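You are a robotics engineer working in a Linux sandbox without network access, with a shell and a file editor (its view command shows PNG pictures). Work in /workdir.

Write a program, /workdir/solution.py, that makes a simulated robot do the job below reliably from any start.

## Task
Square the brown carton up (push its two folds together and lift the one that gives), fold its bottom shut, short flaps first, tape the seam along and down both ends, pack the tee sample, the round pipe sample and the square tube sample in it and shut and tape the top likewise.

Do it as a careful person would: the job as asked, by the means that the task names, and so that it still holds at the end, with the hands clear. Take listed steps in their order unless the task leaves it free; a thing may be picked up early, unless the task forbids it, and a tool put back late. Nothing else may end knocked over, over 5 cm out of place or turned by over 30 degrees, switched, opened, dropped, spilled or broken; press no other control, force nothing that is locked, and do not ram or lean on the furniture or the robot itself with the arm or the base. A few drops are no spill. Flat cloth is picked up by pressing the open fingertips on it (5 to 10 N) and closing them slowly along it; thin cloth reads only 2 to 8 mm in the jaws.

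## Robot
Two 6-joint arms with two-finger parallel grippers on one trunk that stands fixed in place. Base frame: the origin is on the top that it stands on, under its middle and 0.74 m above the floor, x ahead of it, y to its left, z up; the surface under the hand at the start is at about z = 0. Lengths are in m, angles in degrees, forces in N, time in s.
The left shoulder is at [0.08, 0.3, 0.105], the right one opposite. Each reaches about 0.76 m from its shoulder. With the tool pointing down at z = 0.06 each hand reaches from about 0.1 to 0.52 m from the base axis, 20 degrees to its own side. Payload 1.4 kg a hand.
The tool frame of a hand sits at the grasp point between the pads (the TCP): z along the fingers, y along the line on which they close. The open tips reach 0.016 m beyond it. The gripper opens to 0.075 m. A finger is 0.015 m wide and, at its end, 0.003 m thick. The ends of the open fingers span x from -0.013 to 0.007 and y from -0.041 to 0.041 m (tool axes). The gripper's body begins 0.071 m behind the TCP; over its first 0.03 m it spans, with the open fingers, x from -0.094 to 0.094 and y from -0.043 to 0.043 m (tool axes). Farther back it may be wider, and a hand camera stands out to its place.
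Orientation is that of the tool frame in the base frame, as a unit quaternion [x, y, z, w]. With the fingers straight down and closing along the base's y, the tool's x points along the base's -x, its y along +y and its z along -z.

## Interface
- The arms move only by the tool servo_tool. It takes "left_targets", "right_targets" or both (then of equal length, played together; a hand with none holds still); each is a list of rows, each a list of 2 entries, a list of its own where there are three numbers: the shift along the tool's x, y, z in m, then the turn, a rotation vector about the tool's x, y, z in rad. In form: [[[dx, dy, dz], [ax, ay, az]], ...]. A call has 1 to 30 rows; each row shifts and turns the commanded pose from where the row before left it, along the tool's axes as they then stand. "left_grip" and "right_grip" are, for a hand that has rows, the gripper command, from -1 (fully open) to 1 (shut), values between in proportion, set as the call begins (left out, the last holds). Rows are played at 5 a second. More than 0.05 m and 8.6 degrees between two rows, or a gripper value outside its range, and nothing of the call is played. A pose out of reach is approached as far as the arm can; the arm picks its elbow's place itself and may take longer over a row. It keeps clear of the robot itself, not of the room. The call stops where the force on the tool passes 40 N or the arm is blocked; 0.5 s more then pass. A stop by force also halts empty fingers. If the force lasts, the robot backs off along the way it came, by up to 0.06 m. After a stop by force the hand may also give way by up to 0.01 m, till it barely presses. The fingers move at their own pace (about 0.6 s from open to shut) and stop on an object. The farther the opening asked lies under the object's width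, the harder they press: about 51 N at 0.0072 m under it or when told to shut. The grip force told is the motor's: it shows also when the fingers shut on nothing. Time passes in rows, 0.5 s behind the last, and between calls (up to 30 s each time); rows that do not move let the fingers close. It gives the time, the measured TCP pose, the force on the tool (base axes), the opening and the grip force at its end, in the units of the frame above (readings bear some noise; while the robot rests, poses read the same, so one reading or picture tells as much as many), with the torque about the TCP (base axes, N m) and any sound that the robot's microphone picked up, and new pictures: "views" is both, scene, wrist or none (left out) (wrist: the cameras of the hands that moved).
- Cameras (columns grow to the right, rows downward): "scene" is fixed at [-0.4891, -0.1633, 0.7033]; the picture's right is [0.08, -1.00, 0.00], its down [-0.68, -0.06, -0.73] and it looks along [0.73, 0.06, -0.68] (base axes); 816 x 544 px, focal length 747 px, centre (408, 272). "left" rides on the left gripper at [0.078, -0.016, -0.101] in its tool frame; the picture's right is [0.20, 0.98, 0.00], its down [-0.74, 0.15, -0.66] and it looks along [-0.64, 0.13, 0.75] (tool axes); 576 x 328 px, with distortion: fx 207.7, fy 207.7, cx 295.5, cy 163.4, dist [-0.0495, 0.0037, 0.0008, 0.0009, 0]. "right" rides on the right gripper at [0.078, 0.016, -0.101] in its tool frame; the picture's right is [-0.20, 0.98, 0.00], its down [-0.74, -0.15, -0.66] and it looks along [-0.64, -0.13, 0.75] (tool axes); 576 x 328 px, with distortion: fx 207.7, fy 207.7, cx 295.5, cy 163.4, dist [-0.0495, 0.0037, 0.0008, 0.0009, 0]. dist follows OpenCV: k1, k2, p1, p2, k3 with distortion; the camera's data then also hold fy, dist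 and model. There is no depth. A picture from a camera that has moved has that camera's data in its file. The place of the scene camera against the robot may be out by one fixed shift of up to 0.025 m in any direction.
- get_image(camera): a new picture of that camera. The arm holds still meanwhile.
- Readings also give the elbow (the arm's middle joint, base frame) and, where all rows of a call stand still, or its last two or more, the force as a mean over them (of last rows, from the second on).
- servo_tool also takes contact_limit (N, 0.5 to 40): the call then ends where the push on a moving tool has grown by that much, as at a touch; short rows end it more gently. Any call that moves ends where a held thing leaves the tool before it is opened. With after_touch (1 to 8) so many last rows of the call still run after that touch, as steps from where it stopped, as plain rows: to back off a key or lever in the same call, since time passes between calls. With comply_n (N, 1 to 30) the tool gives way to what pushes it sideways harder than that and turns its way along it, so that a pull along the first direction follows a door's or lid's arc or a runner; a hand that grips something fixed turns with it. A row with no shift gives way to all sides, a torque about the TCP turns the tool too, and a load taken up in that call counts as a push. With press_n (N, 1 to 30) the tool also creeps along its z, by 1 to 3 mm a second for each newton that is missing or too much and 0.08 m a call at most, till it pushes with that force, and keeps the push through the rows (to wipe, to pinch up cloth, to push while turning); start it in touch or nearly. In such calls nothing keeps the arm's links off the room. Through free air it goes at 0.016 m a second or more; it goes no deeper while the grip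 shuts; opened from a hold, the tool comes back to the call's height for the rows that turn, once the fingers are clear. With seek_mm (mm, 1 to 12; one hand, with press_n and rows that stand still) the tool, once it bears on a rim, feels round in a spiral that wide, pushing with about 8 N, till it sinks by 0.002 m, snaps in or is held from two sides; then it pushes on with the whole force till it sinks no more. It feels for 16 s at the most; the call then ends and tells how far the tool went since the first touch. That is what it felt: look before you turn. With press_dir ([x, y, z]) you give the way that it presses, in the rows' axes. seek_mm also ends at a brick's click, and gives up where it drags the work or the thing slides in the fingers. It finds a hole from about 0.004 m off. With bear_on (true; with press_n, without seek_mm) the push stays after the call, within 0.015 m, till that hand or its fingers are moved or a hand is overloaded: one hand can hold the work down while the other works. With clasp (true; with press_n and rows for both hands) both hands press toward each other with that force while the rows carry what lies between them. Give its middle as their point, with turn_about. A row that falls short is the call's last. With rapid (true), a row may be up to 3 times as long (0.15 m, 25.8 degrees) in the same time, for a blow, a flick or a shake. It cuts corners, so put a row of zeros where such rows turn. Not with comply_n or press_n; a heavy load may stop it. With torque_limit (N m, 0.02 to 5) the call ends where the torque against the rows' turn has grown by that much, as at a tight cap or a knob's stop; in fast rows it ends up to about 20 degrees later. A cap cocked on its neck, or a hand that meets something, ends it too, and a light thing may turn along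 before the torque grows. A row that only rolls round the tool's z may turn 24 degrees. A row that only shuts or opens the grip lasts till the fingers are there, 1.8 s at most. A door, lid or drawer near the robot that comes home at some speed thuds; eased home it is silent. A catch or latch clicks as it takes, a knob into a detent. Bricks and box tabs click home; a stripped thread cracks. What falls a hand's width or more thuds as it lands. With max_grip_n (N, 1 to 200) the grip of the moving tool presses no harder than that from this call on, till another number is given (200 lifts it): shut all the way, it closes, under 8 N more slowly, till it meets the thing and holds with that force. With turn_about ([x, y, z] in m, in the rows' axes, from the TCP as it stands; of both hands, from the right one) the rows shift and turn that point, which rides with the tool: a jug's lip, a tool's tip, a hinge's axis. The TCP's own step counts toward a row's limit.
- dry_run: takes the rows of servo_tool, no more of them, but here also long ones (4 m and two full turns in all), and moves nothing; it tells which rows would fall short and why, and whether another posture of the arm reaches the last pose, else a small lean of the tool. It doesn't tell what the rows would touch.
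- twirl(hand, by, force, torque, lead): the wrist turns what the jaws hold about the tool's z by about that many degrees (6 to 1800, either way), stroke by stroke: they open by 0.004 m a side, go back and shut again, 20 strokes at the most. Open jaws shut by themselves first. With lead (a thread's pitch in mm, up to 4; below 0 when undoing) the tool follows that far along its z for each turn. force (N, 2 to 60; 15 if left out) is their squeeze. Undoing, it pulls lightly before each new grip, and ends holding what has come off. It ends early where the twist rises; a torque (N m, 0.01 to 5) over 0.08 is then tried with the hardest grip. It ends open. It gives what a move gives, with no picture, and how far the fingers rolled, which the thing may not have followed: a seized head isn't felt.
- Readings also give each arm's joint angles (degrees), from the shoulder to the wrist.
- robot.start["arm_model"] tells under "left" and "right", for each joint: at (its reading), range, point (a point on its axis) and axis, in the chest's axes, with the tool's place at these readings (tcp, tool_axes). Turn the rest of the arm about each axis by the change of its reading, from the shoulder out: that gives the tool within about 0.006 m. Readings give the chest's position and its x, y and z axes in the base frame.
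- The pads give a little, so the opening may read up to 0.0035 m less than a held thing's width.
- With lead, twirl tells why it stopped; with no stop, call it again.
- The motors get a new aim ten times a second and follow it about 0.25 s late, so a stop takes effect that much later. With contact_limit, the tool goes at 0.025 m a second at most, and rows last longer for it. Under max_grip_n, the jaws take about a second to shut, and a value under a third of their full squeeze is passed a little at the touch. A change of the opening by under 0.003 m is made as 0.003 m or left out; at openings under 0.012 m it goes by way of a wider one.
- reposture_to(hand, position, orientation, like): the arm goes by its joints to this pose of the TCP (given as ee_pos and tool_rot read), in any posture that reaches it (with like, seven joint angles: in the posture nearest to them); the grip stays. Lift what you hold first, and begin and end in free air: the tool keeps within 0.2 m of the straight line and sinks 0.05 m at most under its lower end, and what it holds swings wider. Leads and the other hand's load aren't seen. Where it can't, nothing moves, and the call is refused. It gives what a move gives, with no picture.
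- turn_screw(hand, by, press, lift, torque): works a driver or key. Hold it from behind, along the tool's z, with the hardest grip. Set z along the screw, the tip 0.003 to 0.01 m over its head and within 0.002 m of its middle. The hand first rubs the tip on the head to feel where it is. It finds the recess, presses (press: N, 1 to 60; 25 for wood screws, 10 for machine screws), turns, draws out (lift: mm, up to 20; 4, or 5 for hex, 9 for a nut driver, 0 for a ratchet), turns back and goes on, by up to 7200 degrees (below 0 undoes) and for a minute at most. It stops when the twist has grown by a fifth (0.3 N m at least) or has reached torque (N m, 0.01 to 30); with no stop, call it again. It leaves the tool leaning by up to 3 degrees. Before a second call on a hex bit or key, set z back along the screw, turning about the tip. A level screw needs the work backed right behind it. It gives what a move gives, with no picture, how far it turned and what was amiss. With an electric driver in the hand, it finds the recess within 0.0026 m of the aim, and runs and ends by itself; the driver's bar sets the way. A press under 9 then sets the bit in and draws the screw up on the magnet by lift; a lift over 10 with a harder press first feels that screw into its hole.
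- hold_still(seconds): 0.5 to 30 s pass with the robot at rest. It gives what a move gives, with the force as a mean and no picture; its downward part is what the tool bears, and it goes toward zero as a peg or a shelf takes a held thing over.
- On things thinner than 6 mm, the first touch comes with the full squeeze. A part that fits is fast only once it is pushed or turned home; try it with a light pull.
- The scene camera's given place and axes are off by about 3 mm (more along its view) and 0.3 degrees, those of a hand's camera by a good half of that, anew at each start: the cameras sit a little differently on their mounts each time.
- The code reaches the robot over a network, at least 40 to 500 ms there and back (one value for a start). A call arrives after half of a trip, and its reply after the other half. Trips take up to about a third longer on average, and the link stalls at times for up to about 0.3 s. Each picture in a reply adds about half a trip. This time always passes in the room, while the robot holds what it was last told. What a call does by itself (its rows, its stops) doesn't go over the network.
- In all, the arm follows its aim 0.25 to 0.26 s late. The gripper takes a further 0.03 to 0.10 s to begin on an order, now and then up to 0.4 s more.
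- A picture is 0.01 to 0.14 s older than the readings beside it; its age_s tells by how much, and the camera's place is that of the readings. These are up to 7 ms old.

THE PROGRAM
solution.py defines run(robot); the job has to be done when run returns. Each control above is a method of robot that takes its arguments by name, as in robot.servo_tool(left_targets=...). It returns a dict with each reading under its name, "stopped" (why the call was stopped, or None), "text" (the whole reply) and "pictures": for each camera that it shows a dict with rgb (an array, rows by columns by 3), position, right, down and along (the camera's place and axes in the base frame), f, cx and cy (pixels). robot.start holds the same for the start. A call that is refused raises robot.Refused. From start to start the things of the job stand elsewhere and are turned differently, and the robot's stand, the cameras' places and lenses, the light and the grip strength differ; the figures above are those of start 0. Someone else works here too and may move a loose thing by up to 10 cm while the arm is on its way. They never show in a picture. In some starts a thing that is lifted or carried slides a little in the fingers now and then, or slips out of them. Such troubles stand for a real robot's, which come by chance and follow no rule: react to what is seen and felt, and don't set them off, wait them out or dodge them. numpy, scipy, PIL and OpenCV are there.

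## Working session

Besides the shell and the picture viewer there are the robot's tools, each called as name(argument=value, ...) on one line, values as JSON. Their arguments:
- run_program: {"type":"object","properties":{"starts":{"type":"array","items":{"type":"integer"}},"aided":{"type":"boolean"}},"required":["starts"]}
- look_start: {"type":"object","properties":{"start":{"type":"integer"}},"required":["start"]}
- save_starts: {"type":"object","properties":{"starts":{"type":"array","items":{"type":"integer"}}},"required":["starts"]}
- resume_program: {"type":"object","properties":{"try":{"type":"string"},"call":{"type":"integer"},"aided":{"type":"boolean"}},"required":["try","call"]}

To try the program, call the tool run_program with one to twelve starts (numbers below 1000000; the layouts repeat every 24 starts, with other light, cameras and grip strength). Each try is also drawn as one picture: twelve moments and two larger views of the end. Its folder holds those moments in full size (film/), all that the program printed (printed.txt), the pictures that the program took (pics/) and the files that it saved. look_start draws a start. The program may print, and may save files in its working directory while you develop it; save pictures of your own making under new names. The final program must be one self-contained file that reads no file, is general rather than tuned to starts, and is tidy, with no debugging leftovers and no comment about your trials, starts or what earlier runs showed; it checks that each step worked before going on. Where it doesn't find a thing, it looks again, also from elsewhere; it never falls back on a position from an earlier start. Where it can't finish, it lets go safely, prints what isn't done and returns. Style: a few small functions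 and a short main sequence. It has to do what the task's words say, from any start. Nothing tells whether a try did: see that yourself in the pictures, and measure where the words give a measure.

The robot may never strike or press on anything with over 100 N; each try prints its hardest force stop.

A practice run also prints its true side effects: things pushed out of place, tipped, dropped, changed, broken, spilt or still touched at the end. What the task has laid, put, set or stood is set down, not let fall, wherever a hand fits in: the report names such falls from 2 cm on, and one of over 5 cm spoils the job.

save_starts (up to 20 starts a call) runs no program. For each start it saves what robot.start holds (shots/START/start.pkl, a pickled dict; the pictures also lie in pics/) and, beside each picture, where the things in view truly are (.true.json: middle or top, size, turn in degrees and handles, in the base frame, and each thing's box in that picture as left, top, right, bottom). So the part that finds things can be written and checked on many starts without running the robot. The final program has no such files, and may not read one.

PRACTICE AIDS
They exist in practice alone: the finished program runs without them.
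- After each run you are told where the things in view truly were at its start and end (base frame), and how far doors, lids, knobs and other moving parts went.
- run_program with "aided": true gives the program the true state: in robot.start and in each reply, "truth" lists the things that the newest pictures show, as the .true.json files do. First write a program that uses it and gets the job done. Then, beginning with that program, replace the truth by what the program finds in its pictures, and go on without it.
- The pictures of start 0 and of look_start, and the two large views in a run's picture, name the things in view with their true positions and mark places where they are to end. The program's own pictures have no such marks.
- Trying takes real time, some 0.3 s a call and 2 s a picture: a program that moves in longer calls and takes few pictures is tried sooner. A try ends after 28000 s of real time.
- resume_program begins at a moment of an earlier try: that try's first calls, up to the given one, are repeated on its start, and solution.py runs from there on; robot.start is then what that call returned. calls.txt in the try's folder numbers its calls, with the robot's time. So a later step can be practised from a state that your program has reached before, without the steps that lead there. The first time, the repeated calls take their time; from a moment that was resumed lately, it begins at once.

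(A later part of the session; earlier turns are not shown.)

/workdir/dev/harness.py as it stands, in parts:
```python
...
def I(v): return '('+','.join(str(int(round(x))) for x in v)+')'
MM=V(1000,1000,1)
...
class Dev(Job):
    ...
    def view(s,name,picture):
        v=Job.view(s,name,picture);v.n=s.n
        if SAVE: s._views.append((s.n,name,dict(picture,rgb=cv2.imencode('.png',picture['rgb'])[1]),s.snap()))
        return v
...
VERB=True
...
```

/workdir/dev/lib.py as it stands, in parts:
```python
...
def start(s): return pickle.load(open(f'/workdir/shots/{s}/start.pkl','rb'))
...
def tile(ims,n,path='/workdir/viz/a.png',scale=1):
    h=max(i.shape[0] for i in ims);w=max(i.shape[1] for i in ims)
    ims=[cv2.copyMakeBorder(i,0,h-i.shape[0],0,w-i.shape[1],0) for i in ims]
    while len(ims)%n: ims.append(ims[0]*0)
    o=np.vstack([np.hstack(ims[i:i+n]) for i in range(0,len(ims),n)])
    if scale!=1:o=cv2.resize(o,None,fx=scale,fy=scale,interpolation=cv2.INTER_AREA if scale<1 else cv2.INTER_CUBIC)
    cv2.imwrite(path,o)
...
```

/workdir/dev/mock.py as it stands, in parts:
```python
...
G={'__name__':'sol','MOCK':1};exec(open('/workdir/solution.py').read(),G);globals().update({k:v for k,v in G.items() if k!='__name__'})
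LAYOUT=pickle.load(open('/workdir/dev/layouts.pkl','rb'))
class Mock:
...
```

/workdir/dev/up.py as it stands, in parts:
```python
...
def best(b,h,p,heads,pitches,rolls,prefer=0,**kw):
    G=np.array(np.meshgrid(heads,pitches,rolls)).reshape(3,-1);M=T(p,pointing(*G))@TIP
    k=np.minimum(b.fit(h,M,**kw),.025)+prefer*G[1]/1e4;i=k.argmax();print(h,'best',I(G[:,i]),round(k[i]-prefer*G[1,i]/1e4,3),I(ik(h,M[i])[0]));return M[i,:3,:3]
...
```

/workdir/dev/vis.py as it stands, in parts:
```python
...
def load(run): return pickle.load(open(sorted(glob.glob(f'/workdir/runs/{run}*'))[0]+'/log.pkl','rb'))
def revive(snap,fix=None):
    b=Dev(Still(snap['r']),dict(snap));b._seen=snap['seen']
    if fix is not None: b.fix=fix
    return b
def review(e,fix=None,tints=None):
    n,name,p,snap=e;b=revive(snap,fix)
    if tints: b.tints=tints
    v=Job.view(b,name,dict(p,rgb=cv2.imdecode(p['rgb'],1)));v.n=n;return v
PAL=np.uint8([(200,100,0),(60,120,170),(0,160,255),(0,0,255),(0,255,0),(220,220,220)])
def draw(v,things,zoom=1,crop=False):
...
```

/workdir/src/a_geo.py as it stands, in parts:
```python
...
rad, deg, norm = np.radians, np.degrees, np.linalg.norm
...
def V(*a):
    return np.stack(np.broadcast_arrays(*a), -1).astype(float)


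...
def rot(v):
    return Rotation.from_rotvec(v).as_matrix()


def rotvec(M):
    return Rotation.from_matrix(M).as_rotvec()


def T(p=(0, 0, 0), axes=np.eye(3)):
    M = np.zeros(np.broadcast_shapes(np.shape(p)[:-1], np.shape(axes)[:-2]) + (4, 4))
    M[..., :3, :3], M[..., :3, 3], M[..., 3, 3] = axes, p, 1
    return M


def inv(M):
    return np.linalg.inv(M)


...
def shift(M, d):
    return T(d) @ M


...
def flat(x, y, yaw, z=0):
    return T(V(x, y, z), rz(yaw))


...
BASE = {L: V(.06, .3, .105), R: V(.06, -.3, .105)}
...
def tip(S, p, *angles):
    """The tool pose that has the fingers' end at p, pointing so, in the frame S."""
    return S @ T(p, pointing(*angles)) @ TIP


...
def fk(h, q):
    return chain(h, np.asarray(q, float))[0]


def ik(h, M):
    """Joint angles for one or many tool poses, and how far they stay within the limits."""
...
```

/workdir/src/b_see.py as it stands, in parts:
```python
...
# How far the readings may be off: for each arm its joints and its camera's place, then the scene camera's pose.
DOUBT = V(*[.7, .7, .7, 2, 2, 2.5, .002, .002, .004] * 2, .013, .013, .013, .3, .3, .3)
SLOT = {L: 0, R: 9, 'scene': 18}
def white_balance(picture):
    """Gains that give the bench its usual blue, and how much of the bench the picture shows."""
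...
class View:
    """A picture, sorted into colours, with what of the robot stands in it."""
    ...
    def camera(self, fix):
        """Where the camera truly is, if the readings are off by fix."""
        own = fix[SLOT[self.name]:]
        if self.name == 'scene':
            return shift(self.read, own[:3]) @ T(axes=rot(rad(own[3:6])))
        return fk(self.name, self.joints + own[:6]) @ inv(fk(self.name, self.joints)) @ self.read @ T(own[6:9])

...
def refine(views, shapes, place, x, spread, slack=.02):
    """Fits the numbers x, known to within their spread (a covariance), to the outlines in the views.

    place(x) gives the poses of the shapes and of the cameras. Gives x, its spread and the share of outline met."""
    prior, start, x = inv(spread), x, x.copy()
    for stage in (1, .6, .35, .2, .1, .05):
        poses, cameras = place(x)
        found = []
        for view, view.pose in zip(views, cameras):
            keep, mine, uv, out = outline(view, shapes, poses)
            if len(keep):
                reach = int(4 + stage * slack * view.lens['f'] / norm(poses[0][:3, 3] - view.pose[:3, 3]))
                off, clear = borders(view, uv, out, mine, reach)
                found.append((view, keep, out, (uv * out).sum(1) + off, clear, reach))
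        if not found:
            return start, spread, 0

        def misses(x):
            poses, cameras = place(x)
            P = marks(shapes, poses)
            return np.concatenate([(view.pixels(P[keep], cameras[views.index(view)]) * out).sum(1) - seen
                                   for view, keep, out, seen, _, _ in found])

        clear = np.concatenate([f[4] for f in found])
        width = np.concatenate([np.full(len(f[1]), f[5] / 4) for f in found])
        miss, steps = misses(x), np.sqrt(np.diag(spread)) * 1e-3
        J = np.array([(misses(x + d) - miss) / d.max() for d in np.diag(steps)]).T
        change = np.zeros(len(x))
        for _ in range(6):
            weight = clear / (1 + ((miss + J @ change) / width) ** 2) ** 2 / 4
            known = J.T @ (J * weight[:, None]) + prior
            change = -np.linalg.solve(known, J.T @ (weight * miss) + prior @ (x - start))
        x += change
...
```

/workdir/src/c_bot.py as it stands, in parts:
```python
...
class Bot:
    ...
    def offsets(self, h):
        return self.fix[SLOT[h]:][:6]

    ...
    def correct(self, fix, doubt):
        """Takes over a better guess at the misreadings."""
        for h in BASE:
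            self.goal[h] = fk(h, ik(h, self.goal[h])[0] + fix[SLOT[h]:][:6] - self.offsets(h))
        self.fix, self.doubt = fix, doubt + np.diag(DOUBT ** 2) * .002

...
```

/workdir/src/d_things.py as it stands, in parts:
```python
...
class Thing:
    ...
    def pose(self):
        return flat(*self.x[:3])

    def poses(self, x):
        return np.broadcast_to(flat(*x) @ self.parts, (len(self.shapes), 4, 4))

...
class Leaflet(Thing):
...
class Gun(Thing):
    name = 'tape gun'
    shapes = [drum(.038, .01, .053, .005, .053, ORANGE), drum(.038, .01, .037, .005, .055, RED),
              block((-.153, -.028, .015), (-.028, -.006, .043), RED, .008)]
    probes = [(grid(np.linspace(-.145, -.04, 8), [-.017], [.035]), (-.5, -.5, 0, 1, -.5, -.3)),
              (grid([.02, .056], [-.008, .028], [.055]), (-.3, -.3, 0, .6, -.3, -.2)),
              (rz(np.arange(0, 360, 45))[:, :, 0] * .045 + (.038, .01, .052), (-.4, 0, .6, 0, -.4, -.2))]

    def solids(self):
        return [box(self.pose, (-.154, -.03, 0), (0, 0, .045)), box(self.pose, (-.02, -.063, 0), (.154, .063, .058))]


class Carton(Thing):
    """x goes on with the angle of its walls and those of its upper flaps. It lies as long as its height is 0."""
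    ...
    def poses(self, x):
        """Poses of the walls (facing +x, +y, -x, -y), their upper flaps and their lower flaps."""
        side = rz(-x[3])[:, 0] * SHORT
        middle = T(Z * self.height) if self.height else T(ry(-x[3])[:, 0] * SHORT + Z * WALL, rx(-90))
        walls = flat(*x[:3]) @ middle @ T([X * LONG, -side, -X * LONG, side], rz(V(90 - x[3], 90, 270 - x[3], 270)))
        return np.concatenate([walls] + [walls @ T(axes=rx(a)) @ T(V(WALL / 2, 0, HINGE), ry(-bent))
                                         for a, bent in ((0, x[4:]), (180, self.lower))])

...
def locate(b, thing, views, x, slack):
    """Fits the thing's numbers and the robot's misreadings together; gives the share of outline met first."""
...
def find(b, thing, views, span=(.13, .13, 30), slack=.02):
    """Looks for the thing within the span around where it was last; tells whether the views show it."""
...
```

```bash
cd /workdir && cat > /tmp/m1.py <<'E'
exec(open('/workdir/dev/vis.py').read())
ims=[]
D=load('065_start1');b=revive(D['marks']['end']);t=Carton(.096,-.172,-45,2,0,0,0,0)
for e in D['views'][3:6]+D['views'][6:9]:
    v=review(e);im=draw(v,[t,b.leaflet]);c=PAL[v.colour];ims+=[cv2.resize(im,(492,300)),cv2.resize(c,(492,300))]
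    print(e[0],e[1],white_balance(dict(rgb=cv2.imdecode(e[2]['rgb'],1))))
tile(ims,4,scale=.8)
for s in(12,19):
    D=load(f'065_start{s}')
    for e in D['log'][:3]:
        r=e['r'];print(s,e['n'],[(I(ik(h,T(r[h+'_ee_pos'],Rotation.from_quat(r[h+'_tool_rot']).as_matrix()))[0]),I(ik(h,e['goal'][h])[0])) for h in BASE])
E
python3 /tmp/m1.py
```

```text
2 left (np.float64(0.2439553692411924), array([0.981, 1.   , 1.012]))
4 right (np.float64(0.35571752201897017), array([0.9924, 1.    , 1.0245]))
5 scene (np.float64(0.28568113826412916), array([1.0217, 1.    , 1.0139]))
7 left (np.float64(0.16903264735772358), array([0.9762, 1.    , 1.012 ]))
9 right (np.float64(0.34235264227642276), array([0.9848, 1.    , 1.0288]))
11 left (np.float64(0.214404429200542), array([0.9831, 1.    , 1.0102]))
12 1 [('(-11,23,74,80,3,-9)', '(-61,-4,104,68,0,3)'), ('(1,26,73,82,-1,1)', '(1,26,74,83,2,0)')]
12 2 [('(-11,23,74,80,3,-9)', '(-11,23,74,80,2,-11)'), ('(1,26,73,82,-1,1)', '(1,26,74,83,2,0)')]
19 1 [('(-77,-8,104,62,-25,32)', '(-83,-5,111,66,-26,37)'), ('(-62,22,80,78,1,-61)', '(-62,22,80,79,-1,-61)')]
19 2 [('(-84,-5,111,66,-26,37)', '(-83,-5,111,66,-26,37)'), ('(-62,22,80,78,1,-61)', '(-62,22,80,79,-1,-61)')]
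19 3 [('(-84,-5,111,66,-26,37)', '(-83,-5,111,66,-26,37)'), ('(-62,22,80,78,1,-61)', '(-62,22,80,79,-1,-61)')]
```

View /workdir/viz/a.png

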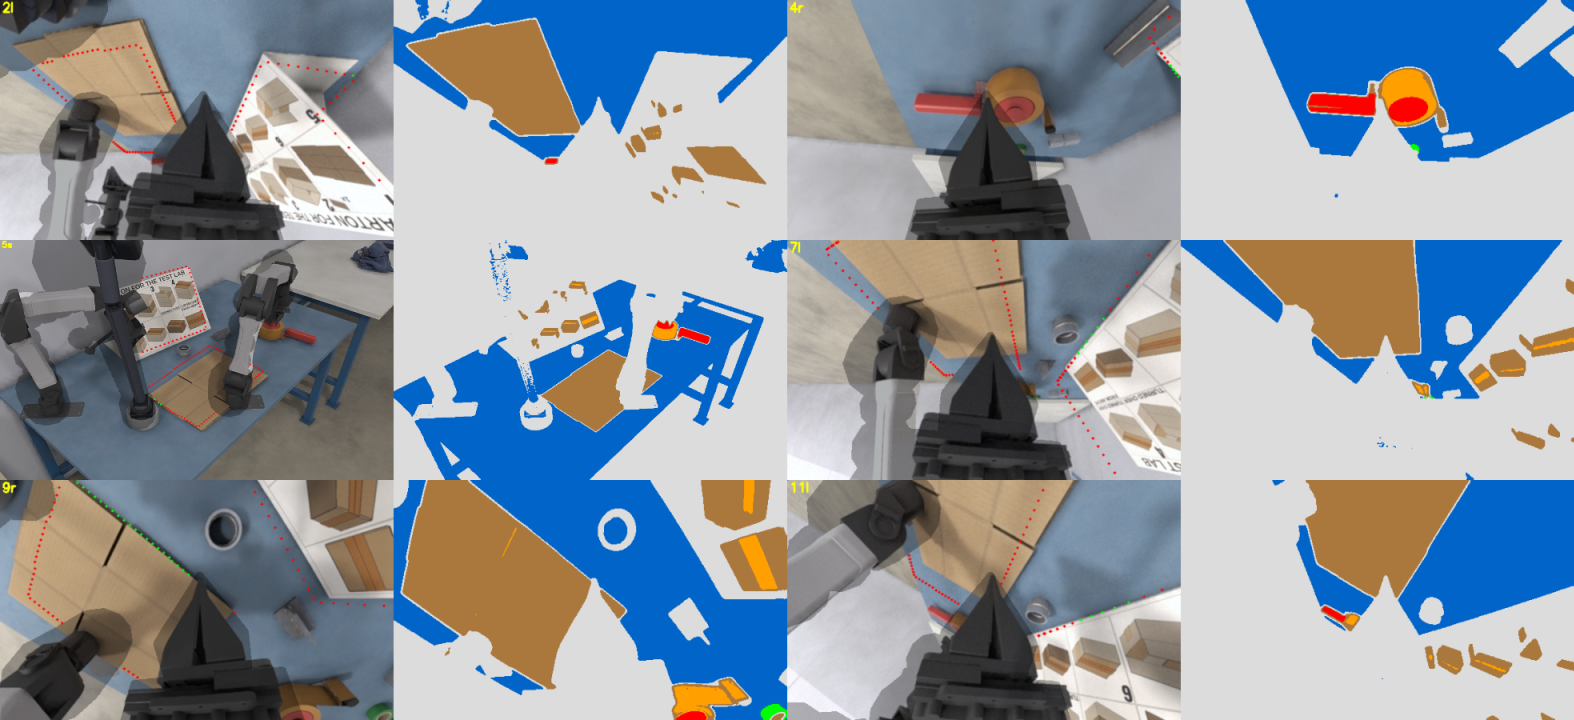

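```bash
cd /workdir && ls runs/065_start12/film runs/065_start19/film | tr '\n' ' '; cat > /tmp/m1.py <<'E'
exec(open('/workdir/dev/vis.py').read())
F=sorted(glob.glob('/workdir/runs/065_start12/film/*'));G=sorted(glob.glob('/workdir/runs/065_start19/film/*'))
tile([cv2.imread(f) for f in (F[0],F[-3],G[1])],3,scale=.7)
D=load('065_start19')
for e in D['log']:
    l=e['seen'].get('leaflet')
    if l: print(e['n'],I(V(*l['centre'][:2],l['yaw'])*MM),end=' ')
print([I(ik(h,e['goal'][h])[0]) for e in D['log'][3:4] for h in BASE])
D=load('065_start12');print(D['log'][0]['r'])
E
python3 /tmp/m1.py
```

```text
runs/065_start12/film: 00_0s.png 01_0s.png 02_0s.png 03_0s.png 04_0s.png 05_0s.png 06_5s.png 07_5s.png 08_5s.png 09_5s.png 10_5s.png 11_5s.png  runs/065_start19/film: 00_0s.png 01_11s.png 02_11s.png 03_16s.png 04_24s.png 05_24s.png 06_34s.png 07_34s.png 08_41s.png 09_45s.png 10_45s.png 11_46s.png 1 (356,-46,-47) 2 (364,-37,-50) 3 (364,-37,-50) 4 (364,-37,-50) 5 (364,-37,-50) 6 (364,-37,-50) 7 (365,-37,-50) 8 (365,-37,-50) 9 (365,-37,-50) 10 (365,-37,-50) 11 (365,-37,-50) 12 (365,-37,-50) 13 (365,-37,-50) 14 (365,-37,-50) 15 (365,-37,-50) 16 (365,-37,-50) 17 (365,-37,-50) 18 (365,-37,-50) 19 (365,-37,-50) 20 (365,-37,-50) 21 (365,-37,-50) ['(-83,-5,111,66,-26,37)', '(-32,15,83,67,-3,-10)']
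{'stopped': 'stopped in row 4 (left hand): the arm was blocked; the commanded pose is now the measured one', 'time': 3.8, 'left_ee_pos': [0.3943, 0.2203, 0.1352], 'left_tool_rot': [0.015, 0.999, -0.029, 0.02], 'left_wrist_force': [1.8, -0.5, 2.3], 'left_moment': [-0.05, 0.09, -0.07], 'left_finger_gap': 0.0, 'left_gripper_force': 41.3, 'left_joint angles': [10.8, 23.3, 0.0, 73.8, 80.1, 87.1, 9.2], 'left_elbow': [0.1819, 0.2769, 0.3479], 'right_ee_pos': [0.3991, -0.2933, 0.1212], 'right_tool_rot': [0.002, 1.0, 0.006, -0.01], 'right_wrist_force': [-0.3, 0.3, 0.1], 'right_moment': [0.01, 0.02, 0.0], 'right_finger_gap': 0.0749, 'right_gripper_force': 0.1, 'right_joint angles': [0.7, 26.0, 0.0, 73.6, 81.4, 89.3, 0.9], 'right_elbow': [0.1959, -0.298, 0.3419], "left joints allow a turn about the tool's z of": [130.0, -110.0], 'the left forearm leant on something, up to 20 N': '', 'chest position': [0.0001, 0.0001, 0.105], 'chest axes': [[1.0, 0.0, 0.0], [0.0, 1.0, 0.0], [0.0, 0.0, 1.0]], 'stops so far': 1, 'stopped in row 4 (left hand)': 'the arm was blocked; the commanded pose is now the measured one'}
```

View /workdir/viz/a.png

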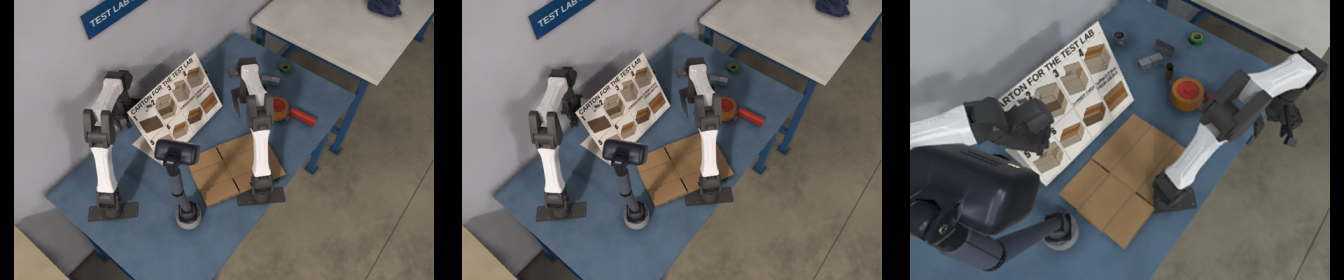

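```bash
cd /workdir && cat > /tmp/m2.py <<'E'
exec(open('/workdir/dev/vis.py').read())
import pickle
LY=pickle.load(open('/workdir/dev/layouts.pkl','rb'));VERB=False
WORK={L:[tip(flat(.2,-.11,-58),(-.116,0,0),-18,52,-90),tip(flat(.31,-.2,-50),(-.114,0,.15),0,10,0),tip(flat(.31,-.2,-50),(-.04,0,.18),0,45,0)],R:[tip(flat(.2,-.11,-58),(.26,0,0),0,118,-90),tip(flat(.31,-.2,-50),(.114,0,.15),110,42,0),tip(flat(.31,-.2,-50),(0,0,.38),90,0,0)]}
for s in (0,1,19,22,23):
    D=load(f'065_start{s}');z=0*DOUBT;tints=D['marks']['end']['tints'];vs=[review(e,z,tints) for e in D['views'][3:]];ly=LY[s]
    def fresh(): 
        b=revive(D['marks']['end'],z);b.doubt=np.diag(DOUBT**2)
        for v in vs: v.pose=v.camera(z)
        return b
    # reference: things fixed at truth
    b=fresh();o=[]
    for t,sl in ((Carton(*ly['carton'],2,0,0,0,0),.08),(Carton(*ly['carton'],2,0,0,0,0),.03),(Gun(*ly['tape gun']),.02)):
        t.spread=np.r_[.0005,.0005,.3,[.1]*(len(t.x)-3)];b.doubt=b.doubt if sl==.02 else np.diag(DOUBT**2);f=locate(b,t,vs,t.x,sl);b.correct(*f[2:]);o.append(round(f[0],2))
    ref=b.fix.copy();print(s,o,np.round(ref/DOUBT,1))
    for sl in(.04,.08):
        b=fresh();c=Carton(.2,-.1,-70,2,0,0,0,0);ok=find(b,c,vs,(.3,.35,90),sl);o=[round(c.share,2)]
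        def rep():
            e=(c.x[:2]-ly['carton'][:2]);return I(e*1000)+' tips '+' '.join(I(((M-fk(h,ik(h,M)[0]-b.fix[SLOT[h]:][:6]+ref[SLOT[h]:][:6]))[:3,3]-np.r_[e,0])*1000) for h in BASE for M in WORK[h])
        print('   ',sl,o,rep())
    g=Gun(.35,-.4,0);find(b,g,vs,(.35,.4,180),.02);find(b,c,vs);print('    +gun',round(g.share,2),I((g.x-ly['tape gun'])*MM),round(c.share,2),rep())
E
python3 /tmp/m2.py
```

```text
0 [np.float64(0.89), np.float64(0.88), np.float64(0.56)] [ 1.3  0.8  0.5  0.5 -0.1  0.6 -0.4  0.7 -0.3  1.5 -0.5  0.6 -0.4  0.5 -1.3 -0.2 -0.   0.8  1.5  0.5 -0.6  0.3  0.7 -0. ]
    0.04 [np.float64(0.9)] (-1,-1) tips (2,-1,1) (2,0,1) (3,-1,0) (0,-1,0) (0,-2,-1) (2,-1,-1)
    0.08 [np.float64(0.93)] (-1,-2) tips (1,0,1) (0,0,1) (0,0,0) (0,-1,-1) (1,-1,-1) (3,-1,-2)
    +gun 0.67 (2,-6,1) 0.93 (-1,-4) tips (1,1,2) (0,1,2) (0,1,1) (-1,0,0) (0,0,-1) (3,0,-2)
1 [np.float64(0.84), np.float64(0.87), np.float64(0.69)] [-4.3 -0.3 -0.4 -2.6 -1.6 -2.5 -1.4 -0.  -0.  -0.9  0.4  1.2 -0.5 -0.  -0.5  0.1  0.   0.4  0.5  1.  -0.3  0.3  0.4 -1.1]
    0.04 [np.float64(0.88)] (11,5) tips (-7,-1,0) (-3,0,-1) (-3,3,1) (-5,-4,0) (-7,-4,4) (-13,-3,8)
    0.08 [np.float64(0.89)] (13,6) tips (-8,-1,-1) (-5,0,-1) (-5,3,1) (-6,-5,0) (-8,-5,4) (-14,-3,8)
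    +gun 0.68 (4,-2,0) 0.91 (11,2) tips (-8,1,-1) (-5,2,-1) (-5,3,0) (-6,-4,-3) (-5,-5,0) (-7,-3,6)
19 [np.float64(0.8), np.float64(0.81), np.float64(0.51)] [ 4.4  1.3  1.1  2.3  1.5  1.7  0.2 -1.9 -0.3 -1.1  0.2 -0.1  0.   0.1  0.6  2.3  0.3 -0.2 -0.8  0.4 -0.2 -0.2  0.9 -0.8]
    0.04 [np.float64(0.84)] (-6,4) tips (2,-3,0) (1,-4,-1) (-1,-4,0) (4,2,4) (2,2,2) (0,1,-2)
    0.08 [np.float64(0.87)] (-6,3) tips (2,-2,0) (1,-4,-2) (0,-4,-1) (4,2,5) (2,3,3) (0,1,-2)
    +gun 0.57 (-4,1,1) 0.87 (-7,0) tips (3,-2,1) (1,-3,0) (1,-3,-1) (3,4,3) (2,5,1) (2,3,-3)
22 [np.float64(0.78), np.float64(0.8), np.float64(0.73)] [ 1.8  1.6  0.6  1.7 -0.5  1.3  2.9  1.6  0.8 -0.5 -0.9 -0.1 -0.1 -0.3  1.2 -0.2  1.3  0.5  0.5  0.7 -0.9  0.1  0.2 -0. ]
    0.04 [np.float64(0.77)] (9,2) tips (-4,-1,0) (-5,2,4) (-5,0,4) (-3,-4,-7) (-2,-4,-3) (-4,-3,4)
    0.08 [np.float64(0.83)] (6,3) tips (-1,-2,1) (-2,0,2) (-1,0,3) (0,-3,-6) (1,-3,-2) (-2,-2,4)
    +gun 0.69 (12,3,0) 0.82 (7,3) tips (-2,-3,0) (-1,-1,1) (-1,0,2) (0,-3,-6) (1,-2,-2) (-3,-2,4)
23 [np.float64(0.9), np.float64(0.9), np.float64(0.54)] [ 0.1  0.9  0.3 -0.1  0.   0.5  1.   1.1 -0.   1.3  1.1 -0.5  0.5 -0.2 -1.4  1.2 -0.5  0.  -0.4 -0.5 -0.6 -0.2  0.8 -1. ]
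    0.04 [np.float64(0.92)] (-5,-4) tips (2,2,1) (1,2,1) (1,1,1) (3,-2,5) (2,-2,2) (3,0,0)
    0.08 [np.float64(0.87)] (-6,-4) tips (3,2,0) (1,1,0) (1,0,-1) (3,-1,4) (2,0,1) (4,0,0)
    +gun 0.66 (-5,-11,0) 0.92 (-4,-8) tips (3,4,1) (1,4,2) (2,2,0) (0,-2,5) (-1,-2,1) (4,0,-1)
```

```bash
cd /workdir && cat > /tmp/m3.py <<'E'
exec(open('/tmp/m2.py').read().split('for s in')[0])
DOUBT[:6]=DOUBT[9:15]=V(2,1.5,1.5,3,3,3)
for s in (0,1,19,22,23):
    D=load(f'065_start{s}');z=0*DOUBT;tints=D['marks']['end']['tints'];vs=[review(e,z,tints) for e in D['views']];ly=LY[s]
    b=revive(D['marks']['end'],z);o=[]
    for t,sl in ((Carton(*ly['carton'],2,0,0,0,0),.08),(Carton(*ly['carton'],2,0,0,0,0),.03),(Gun(*ly['tape gun']),.02)):
        t.spread=np.r_[.0005,.0005,.3,[.1]*(len(t.x)-3)];b.doubt=b.doubt if sl==.02 else np.diag(DOUBT**2);f=locate(b,t,vs[3:],t.x,sl);b.correct(*f[2:]);o.append(round(f[0],2))
    for h in BASE:
        off=b.offsets(h);sd=np.sqrt(np.diag(b.doubt))[SLOT[h]:][:9];P=[fk(h,V(0,25,74,81,0,0))]+WORK[h]
        print(s,h[0],np.round(off,1),I(b.fix[SLOT[h]+6:][:3]*1000),'sd',np.round(sd[:6],1),*[I((fk(h,ik(h,M)[0]+off)-M)[:3,3]*1000) for M in P])
    if s in(1,19):
        c=Carton(*ly['carton'],2,0,0,0,0);g=Gun(*ly['tape gun']);l=Leaflet(*ly['leaflet'])
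        for v in vs: v.pose=v.camera(b.fix)
        if s==1: ims=[]
        ims+=[draw(v,[c,g,l]) for v in vs if v.name==L][:3]
tile(ims,3,scale=.9)
E
python3 /tmp/m3.py
```

```text
0 l [ 1.   0.6  0.3  1.1 -0.3  1.5] (-1,1,-1) sd [0.2 0.5 0.6 0.6 0.3 0.3] (-5,8,-3) (3,8,-8) (8,6,-10) (8,8,-9)
0 r [ 1.2 -0.4  0.5 -0.8  1.  -3.1] (-1,0,3) sd [0.2 0.3 0.4 0.5 0.2 0.3] (1,2,0) (2,1,-2) (3,3,-1) (1,1,1)
1 l [-3.5 -0.1 -1.5 -3.2 -3.6 -8.1] (-3,4,3) sd [0.2 0.5 0.8 0.8 0.4 0.3] (19,-18,4) (0,-25,19) (-20,-17,25) (-20,-26,21)
1 r [-0.7  0.2  1.2 -1.3 -0.2 -1.3] (0,1,1) sd [0.3 0.3 0.4 0.5 0.3 0.4] (1,-4,-6) (-2,-3,-6) (2,-4,-6) (5,-4,-5)
19 l [4.5 2.3 0.3 4.1 5.6 5. ] (3,0,-7) sd [0.2 0.6 0.6 0.4 0.4 0.3] (-17,13,-9) (-3,23,-18) (19,13,-35) (18,24,-32)
19 r [-0.7  0.2 -0.2  0.2  0.2  1.4] (5,0,0) sd [0.2 0.3 0.4 0.5 0.2 0.2] (0,-3,0) (-1,-3,0) (-1,-4,0) (1,-2,0)
22 l [ 1.7  2.  -0.4  3.8 -0.7  3.3] (5,3,2) sd [0.3 0.5 0.6 0.7 0.4 0.3] (-14,14,-6) (3,18,-18) (14,12,-25) (13,19,-22)
22 r [-0.3 -1.1  0.1 -0.2 -0.3  3. ] (0,2,2) sd [0.6 0.7 0.7 0.7 0.5 0.7] (0,2,6) (1,1,6) (-3,1,6) (-7,2,4)
23 l [ 0.1  0.6  0.6 -0.5  0.1  1.2] (2,3,-1) sd [0.2 0.4 0.7 0.8 0.3 0.3] (0,1,-6) (-1,3,-5) (1,2,-7) (2,0,-8)
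23 r [ 1.2  1.3 -1.1  1.3 -0.4 -3.4] (1,-2,1) sd [0.2 0.4 0.5 0.5 0.3 0.4] (-1,5,-3) (1,5,-3) (3,6,-1) (3,3,-1)
```

View /workdir/viz/a.png

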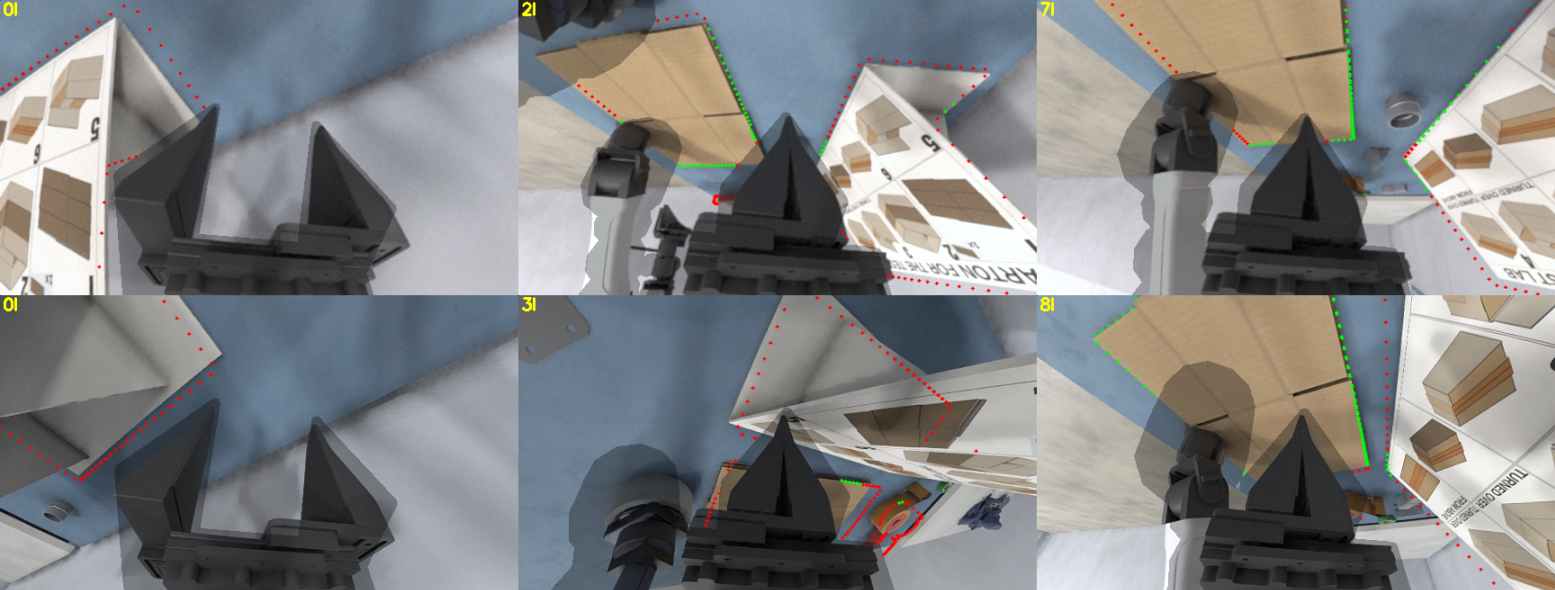

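```bash
cd /workdir && cat > /tmp/m3.py <<'E'
exec(open('/tmp/m2.py').read().split('for s in')[0])
ims=[]
for s in (1,19,22):
    D=load(f'065_start{s}');z=0*DOUBT;tints=D['marks']['end']['tints'];ly=LY[s];tr=D['marks']['end']['truth']['leaflet']
    c=Carton(*ly['carton'],2,0,0,0,0);g=Gun(*ly['tape gun']);l=Leaflet(*tr['centre'][:2],tr['yaw']);sh=c.shapes+g.shapes+l.shapes;P=np.concatenate([t.poses(t.x) for t in(c,g,l)])
    st=start(s);print(s,st['left_joint angles'],I(ik(L,T(st['left_ee_pos'],Rotation.from_quat(st['left_tool_rot']).as_matrix()))[0]),st['arm_model']['left']['joints'][0] if 'joints' in st['arm_model']['left'] else '')
    for e in D['views']:
        if e[1]!=L: continue
        v=review(e,z,tints);cam=lambda x:v.read@T(x[:3],rot(rad(x[3:])));best=None
        for x in [np.zeros(6)]+list(np.random.default_rng(0).normal(size=(5,6))*V(.01,.01,.01,5,5,5)):
            for sl in(.08,.02): x,C,q=refine([v],sh,lambda x:(P,[cam(x)]),x,np.diag(V(.03,.03,.03,8,8,8)**2),sl)
            if best is None or q>best[0]: best=q,x
        q,x=best;v.pose=cam(x);M=fk(L,v.joints);N=v.pose@inv(v.read)@M
        print('  ',e[0],I(v.joints),round(q,2),'tcp',I((N-M)[:3,3]*1000),'rot',np.round(deg(rotvec(N[:3,:3]@M[:3,:3].T)),1),'dq',np.round(ik(L,N)[0]-v.joints,1),e[2].get('age_s'),round(e[2]['f'],1),I((inv(M)@v.read)[:3,3]*1000))
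        if s<22 and e[0]: ims.append(draw(v,[c,g,l]))
tile(ims,4,scale=.65)
E
python3 /tmp/m3.py
```

```text
1 [11.1, 4.4, 0.0, 95.2, 81.9, 89.3, 10.7] (-11,4,95,82,1,-11) 
   0 (-11,4,95,82,1,-11) 0.31 tcp (24,18,-13) rot [-6.3 -1.8 -4.1] dq [ 6.7  2.5 -0.  -4.4  5.9 10.9] 0.035 207.7 (78,-16,-100)
   2 (-60,-4,102,69,1,8) 0.65 tcp (-14,-24,3) rot [-4.8 -5.2  4.9] dq [ -6.7  -2.6   2.5  -6.1  -5.8 -10.4] 0.028 207.7 (78,-16,-100)
   7 (-71,23,72,67,3,4) 0.8 tcp (-17,-29,4) rot [-4.9 -3.8  5.5] dq [-4.8 -0.4  0.6 -6.1 -5.6 -8.8] 0.023 207.7 (78,-17,-100)
   11 (-63,17,86,56,16,-22) 0.91 tcp (-11,-29,1) rot [-3.7 -4.1  4.3] dq [-4.7 -1.1  2.1 -7.9 -5.8 -7.4] 0.029 207.7 (78,-16,-100)
   15 (-79,13,91,55,-11,42) 0.8 tcp (-26,-22,6) rot [-7.  -2.4  5.6] dq [ -5.8  -0.    0.5  -5.2  -5.9 -10.1] 0.044 207.7 (78,-17,-100)
19 [13.1, 2.1, 0.0, 102.1, 73.1, 89.3, 10.8] (-13,2,102,73,1,-11) 
   0 (-13,2,102,73,1,-11) 0.76 tcp (12,3,-4) rot [ 0.7  0.1 -3.8] dq [ 0.4  2.8 -2.  -0.5 -0.5  4.1] 0.049 207.7 (78,-16,-101)
   3 (-84,-5,111,66,-26,37) 0.59 tcp (5,20,-13) rot [6.6 1.6 1. ] dq [2.  1.8 1.5 3.  0.8 1.1] 0.05 207.7 (77,-16,-100)
   8 (-81,31,63,69,-6,-4) 0.8 tcp (15,27,-12) rot [ 6.4  4.3 -2.1] dq [3.9 1.1 0.5 5.1 4.5 5.1] 0.029 207.7 (78,-17,-101)
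   12 (-70,14,97,39,13,-42) 0.82 tcp (10,29,-16) rot [ 3.9  4.1 -3.1] dq [4.3 0.9 1.7 4.2 5.4 5.8] 0.038 207.7 (77,-17,-100)
   16 (-88,16,91,50,-18,37) 0.74 tcp (21,24,-13) rot [ 7.9  3.3 -2. ] dq [ 4.8  1.2 -0.6  6.1  4.9  5.7] 0.034 207.7 (78,-16,-100)
22 [0.6, 25.1, 0.0, 78.2, 77.4, 89.3, 0.9] (-1,25,78,77,1,-1) 
   0 (-1,25,78,77,1,-1) 0.53 tcp (0,-3,-3) rot [ 0.8  3.5 -1.6] dq [-1.   3.5 -3.8  3.8 -0.8  0.6] 0.016 207.7 (78,-16,-100)
   2 (-60,-3,102,69,1,12) 0.72 tcp (9,18,-5) rot [ 4.8  1.6 -1.1] dq [ 2.9  2.1 -0.7  3.6 -0.5  4.1] 0.032 207.7 (78,-16,-100)
   7 (-77,13,84,69,3,4) 0.87 tcp (16,21,-8) rot [ 5.9 -0.4 -1.3] dq [ 2.4  1.6 -0.2  4.4 -1.1  4. ] 0.039 207.7 (78,-16,-100)
   11 (-62,3,102,54,22,-23) 0.86 tcp (10,17,-11) rot [ 5.1  1.  -1.4] dq [ 2.5  2.9 -1.8  5.5 -0.3  4.5] 0.038 207.7 (78,-16,-100)
   16 (-84,0,106,54,-10,37) 0.83 tcp (20,19,-10) rot [ 5.5  0.  -1.6] dq [4.  0.9 0.9 2.8 1.  5.6] 0.044 207.7 (78,-16,-100)
```

View /workdir/viz/a.png

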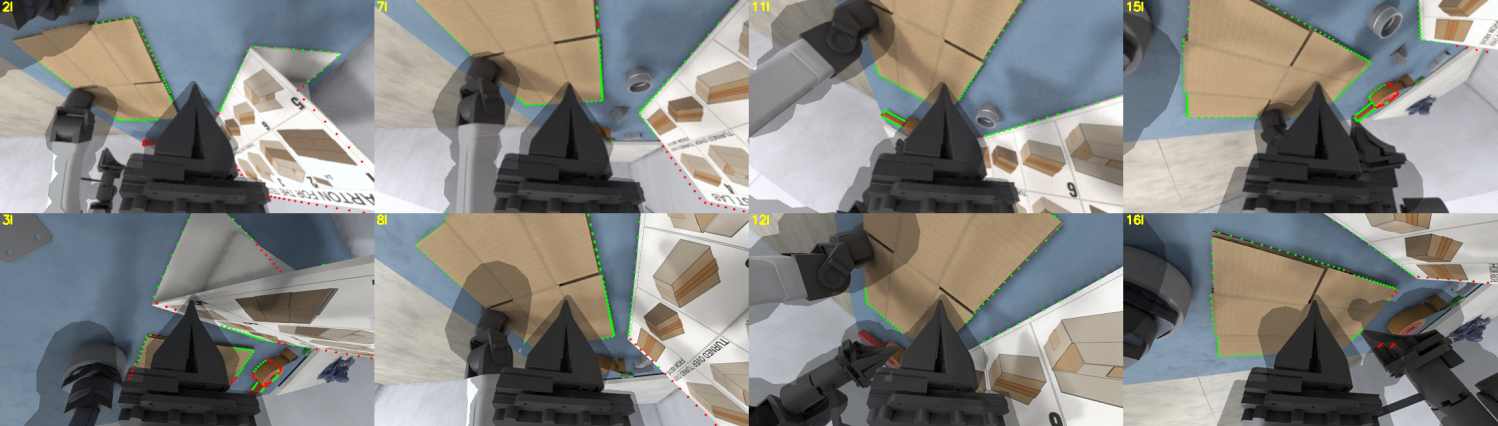

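```bash
cd /workdir && python3 - <<'E'
s=open('src/b_see.py').read()
s=s.replace("V(*[.7, .7, .7, 2, 2, 2.5, .002, .002, .004] * 2,","V(*[2, 1.2, 1.2, 3, 3, 4, .002, .002, .003] * 2,")
s=s.replace("""    for stage in (1, .6, .35, .2, .1, .05):
""","""    for stage in np.geomspace(slack, .0015, int(3 * np.log(slack / .0015))):
""").replace("int(4 + stage * slack * view.lens['f']","int(4 + stage * view.lens['f']").replace("f[5] / 4)","f[5] / 2 - .8)")
open('src/b_see.py','w').write(s)
E
cat > /tmp/m3.py <<'E'
exec(open('/tmp/m2.py').read().split('for s in')[0])
ims=[]
for s in (0,1,19,22,23):
    D=load(f'065_start{s}');z=0*DOUBT;tints=D['marks']['end']['tints'];v0=review(D['views'][[e[1] for e in D['views']].index(L)],z,tints);vs=[review(e,z,tints) for e in D['views'][3:]];ly=LY[s]
    def fresh(): 
        b=revive(D['marks']['end'],z);b.doubt=np.diag(DOUBT**2)
        for v in vs: v.pose=v.camera(z)
        return b
    b=fresh();o=[]
    for t,sl in ((Carton(*ly['carton'],2,0,0,0,0),.1),(Gun(*ly['tape gun']),.02)):
        t.spread=np.r_[.0005,.0005,.3,[.1]*(len(t.x)-3)];f=locate(b,t,vs,t.x,sl);b.correct(*f[2:]);o.append(round(float(f[0]),2))
    ref=b.fix.copy();print(s,o,np.round(ref*np.where(DOUBT<.1,1000,1),1))
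    v0.pose=v0.camera(ref);ims.append(draw(v0,[Leaflet(*ly['leaflet'])]))
    def rep():
        e=(c.x[:2]-ly['carton'][:2]);return I(e*1000)+' tips '+' '.join(I(((M-fk(h,ik(h,M)[0]-b.fix[SLOT[h]:][:6]+ref[SLOT[h]:][:6]))[:3,3]-np.r_[e,0])*1000) for h in BASE for M in WORK[h])
    b=fresh();c=Carton(.2,-.1,-70,2,0,0,0,0);ok=find(b,c,vs,(.3,.35,90),.1);print('   ',round(c.share,2),rep())
    g=Gun(.35,-.4,0);find(b,g,vs,(.35,.4,180),.02);print('    +gun',round(g.share,2),I((g.x-ly['tape gun'])*MM),rep())
tile(ims,3,scale=.7)
E
python3 /tmp/m3.py
```

```text
0 [0.88, 0.59] [ 1.   0.4  0.4  1.1 -0.2  1.4 -0.7  1.  -0.2  1.1 -0.4  0.8 -0.9  1.  -3.3  0.2  0.7  1.8 18.9  5.3 -6.3  0.1  0.1 -0. ]
    0.9 (-2,-2) tips (1,0,1) (0,0,0) (0,0,0) (1,0,0) (1,0,0) (2,0,-1)
    +gun 0.7 (2,-5,1) (-2,-2) tips (3,-1,2) (1,-1,2) (2,-1,1) (1,-3,1) (1,-3,0) (3,-2,0)
1 [0.87, 0.74] [-3.1 -0.4 -0.5 -4.5 -3.  -7.1 -1.7  1.3  1.2 -0.4 -0.1  1.4 -1.4 -0.2 -1.   0.6  0.8 -0.2  5.8 13.4 -2.9  0.1  0.1 -0.3]
    0.9 (8,2) tips (-4,0,-2) (-3,1,-2) (-2,0,-2) (-3,-6,1) (-4,-6,3) (-6,-4,6)
    +gun 0.75 (1,-5,0) (8,2) tips (-5,0,-2) (-3,1,-1) (-2,-1,-2) (-5,-5,-1) (-5,-5,1) (-6,-3,4)
19 [0.86, 0.58] [  3.8   1.1   1.2   4.1   4.3   4.7   1.9  -1.   -2.7  -0.3  -0.1   0.2  -0.1   0.3   1.8   4.4   0.7  -1.4 -10.6   4.8  -2.2  -0.1   0.2  -0.3]
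    0.9 (-4,1) tips (2,-1,1) (1,-2,0) (0,-1,1) (2,-2,3) (2,-2,2) (2,-2,-1)
    +gun 0.6 (-3,0,1) (-4,1) tips (2,-1,1) (1,-1,1) (0,-1,2) (2,0,1) (2,0,0) (3,0,-2)
22 [0.84, 0.67] [ 1.9  1.9 -0.1  3.4 -0.8  3.2  3.4  2.3  0.6 -0.5 -0.8 -0.1 -0.1 -0.5  2.8 -0.4  1.6  1.1  5.8  9.3 -9.2 -0.   0.   0. ]
    0.86 (5,6) tips (0,-1,-1) (3,1,0) (3,2,2) (2,-1,-7) (3,-1,-3) (-2,-1,4)
    +gun 0.67 (10,7,1) (5,6) tips (-1,-1,-1) (2,1,-1) (2,2,1) (2,-1,-8) (3,0,-3) (-1,-1,4)
23 [0.89, 0.6] [ 0.1  0.5  0.4 -0.2  0.1  1.2  1.9  2.1  0.1  0.8  0.6 -0.2  1.1 -0.5 -3.8  2.8 -1.1 -0.2 -5.4 -7.4 -6.2 -0.1  0.2 -0.3]
    0.93 (-6,-4) tips (3,2,0) (1,1,0) (1,-1,-2) (3,-3,6) (2,-3,3) (3,-1,1)
    +gun 0.67 (-8,-13,0) (-6,-4) tips (4,1,1) (2,0,1) (2,-2,-1) (2,-8,5) (2,-8,2) (6,-5,-1)
```

View /workdir/viz/a.png

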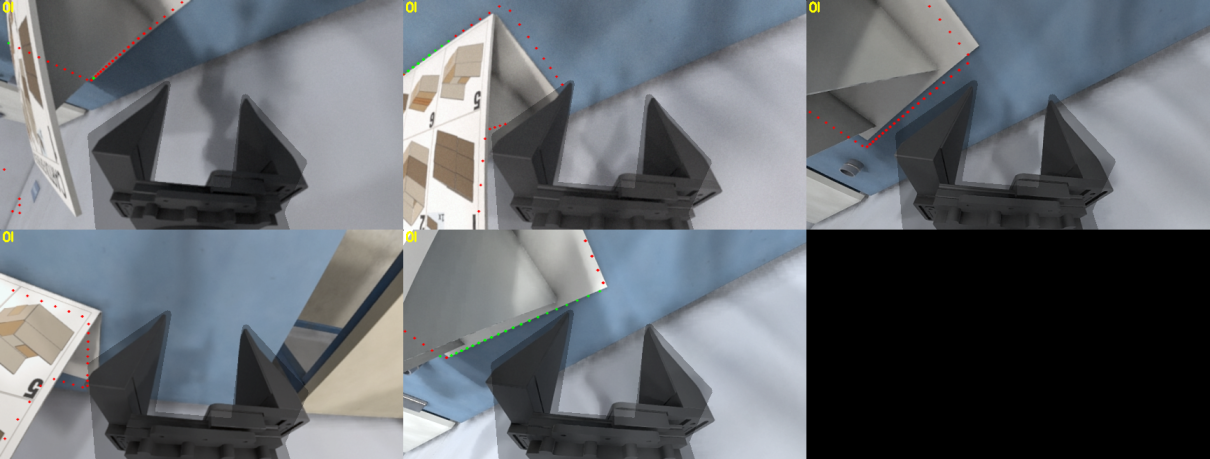

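```bash
cd /workdir && cat > /tmp/m3.py <<'E'
exec(open('/tmp/m2.py').read().split('for s in')[0])
SLOT.update({L:0,R:12,'scene':24});DOUBT=V(*[2,1.2,1.2,3,3,4,.002,.002,.003,.02,.02,.01]*2,.013,.013,.013,.3,.3,.3)
cam0=View.camera
View.camera=lambda s,f:cam0(s,f) if s.name=='scene' else shift(cam0(s,f),f[SLOT[s.name]+9:][:3])
for s in (0,1,19,22,23):
    D=load(f'065_start{s}');z=0*DOUBT;tints=D['marks']['end']['tints'];vs=[review(e,z,tints) for e in D['views']];ly=LY[s]
    b=revive(D['marks']['end'],z);b.doubt=np.diag(DOUBT**2);o=[];l2=D['marks']['end']['truth']['leaflet']
    for t,sl,v in ((Carton(*ly['carton'],2,0,0,0,0),.1,vs),(Gun(*ly['tape gun']),.02,vs),(Leaflet(*l2['centre'][:2],l2['yaw']),.01,vs[3:]),(Leaflet(*ly['leaflet']),.03,vs[:3])):
        t.spread=np.r_[.0005,.0005,.3,[.1]*(len(t.x)-3)];f=locate(b,t,v,t.x,sl);b.fix,b.doubt=f[2:];o.append(round(float(f[0]),2))
    for h in BASE:
        f=b.fix[SLOT[h]:][:12];q=[v.joints for v in vs if v.name==h][0];sd=np.sqrt(np.diag(b.doubt))[SLOT[h]:]
        print(s,h[0],np.round(f[:6],1),'cam',I(f[6:9]*1000),'t',I(f[9:]*1000),I(sd[9:12]*1000),'-Jd start',I((fk(h,q)-fk(h,q+f[:6]))[:3,3]*1000),I(q),o if h==L else '')
E
python3 /tmp/m3.py
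```

```text
0 l [-0.1 -0.3  0.8  1.4 -0.3  0.3] cam (0,2,-1) t (9,-3,-3) (2,1,4) -Jd start (9,-1,5) (-1,-21,111,61,1,-1) [0.91, 0.71, 0.58, 0.49]
0 r [ 0.4 -0.7 -1.9  2.5  1.3 -3.8] cam (3,1,2) t (0,3,-13) (1,1,2) -Jd start (3,4,-13) (1,25,74,81,-1,1) 
1 l [-0.4  1.1 -1.1 -6.1 -3.5 -4.6] cam (-2,2,1) t (-32,3,0) (3,1,5) -Jd start (-32,1,5) (-11,4,95,82,1,-11) [0.96, 0.72, 0.63, 0.55]
1 r [-0.6 -0.2  1.  -0.8 -0.1 -0.9] cam (0,3,-1) t (2,0,-5) (1,1,3) -Jd start (3,1,3) (-62,22,80,78,0,-61) 
19 l [0.1 0.3 0.8 4.8 3.7 0.8] cam (1,0,-5) t (28,4,-8) (2,1,4) -Jd start (25,4,-1) (-13,2,102,73,1,-11) [0.95, 0.63, 0.54, 0.62]
19 r [ 0.1 -0.4 -0.8  1.3  0.1  2.3] cam (4,3,-3) t (4,-3,-9) (1,1,3) -Jd start (1,-4,-6) (-62,22,80,78,1,-61) 
22 l [-0.7 -0.4  1.6  4.4 -0.5  1.1] cam (0,2,2) t (24,-2,-1) (1,1,4) -Jd start (25,1,-1) (-1,25,78,77,1,-1) [0.96, 0.77, 0.63, 0.51]
22 r [ 0.3 -0.5  0.8 -3.   0.7  3. ] cam (3,2,-2) t (-11,-1,0) (1,2,3) -Jd start (-9,-2,3) (1,5,100,76,-1,0) 
23 l [-0.2  0.5  0.4 -0.7  0.1  1.1] cam (2,3,-4) t (3,1,-6) (1,1,4) -Jd start (-1,0,4) (-11,4,100,76,1,-11) [0.93, 0.71, 0.53, 0.68]
23 r [-0.6 -0.5 -0.3  2.6  0.7 -4.9] cam (3,1,-1) t (8,8,-5) (1,1,3) -Jd start (10,9,-6) (1,26,74,81,-1,1) 
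```

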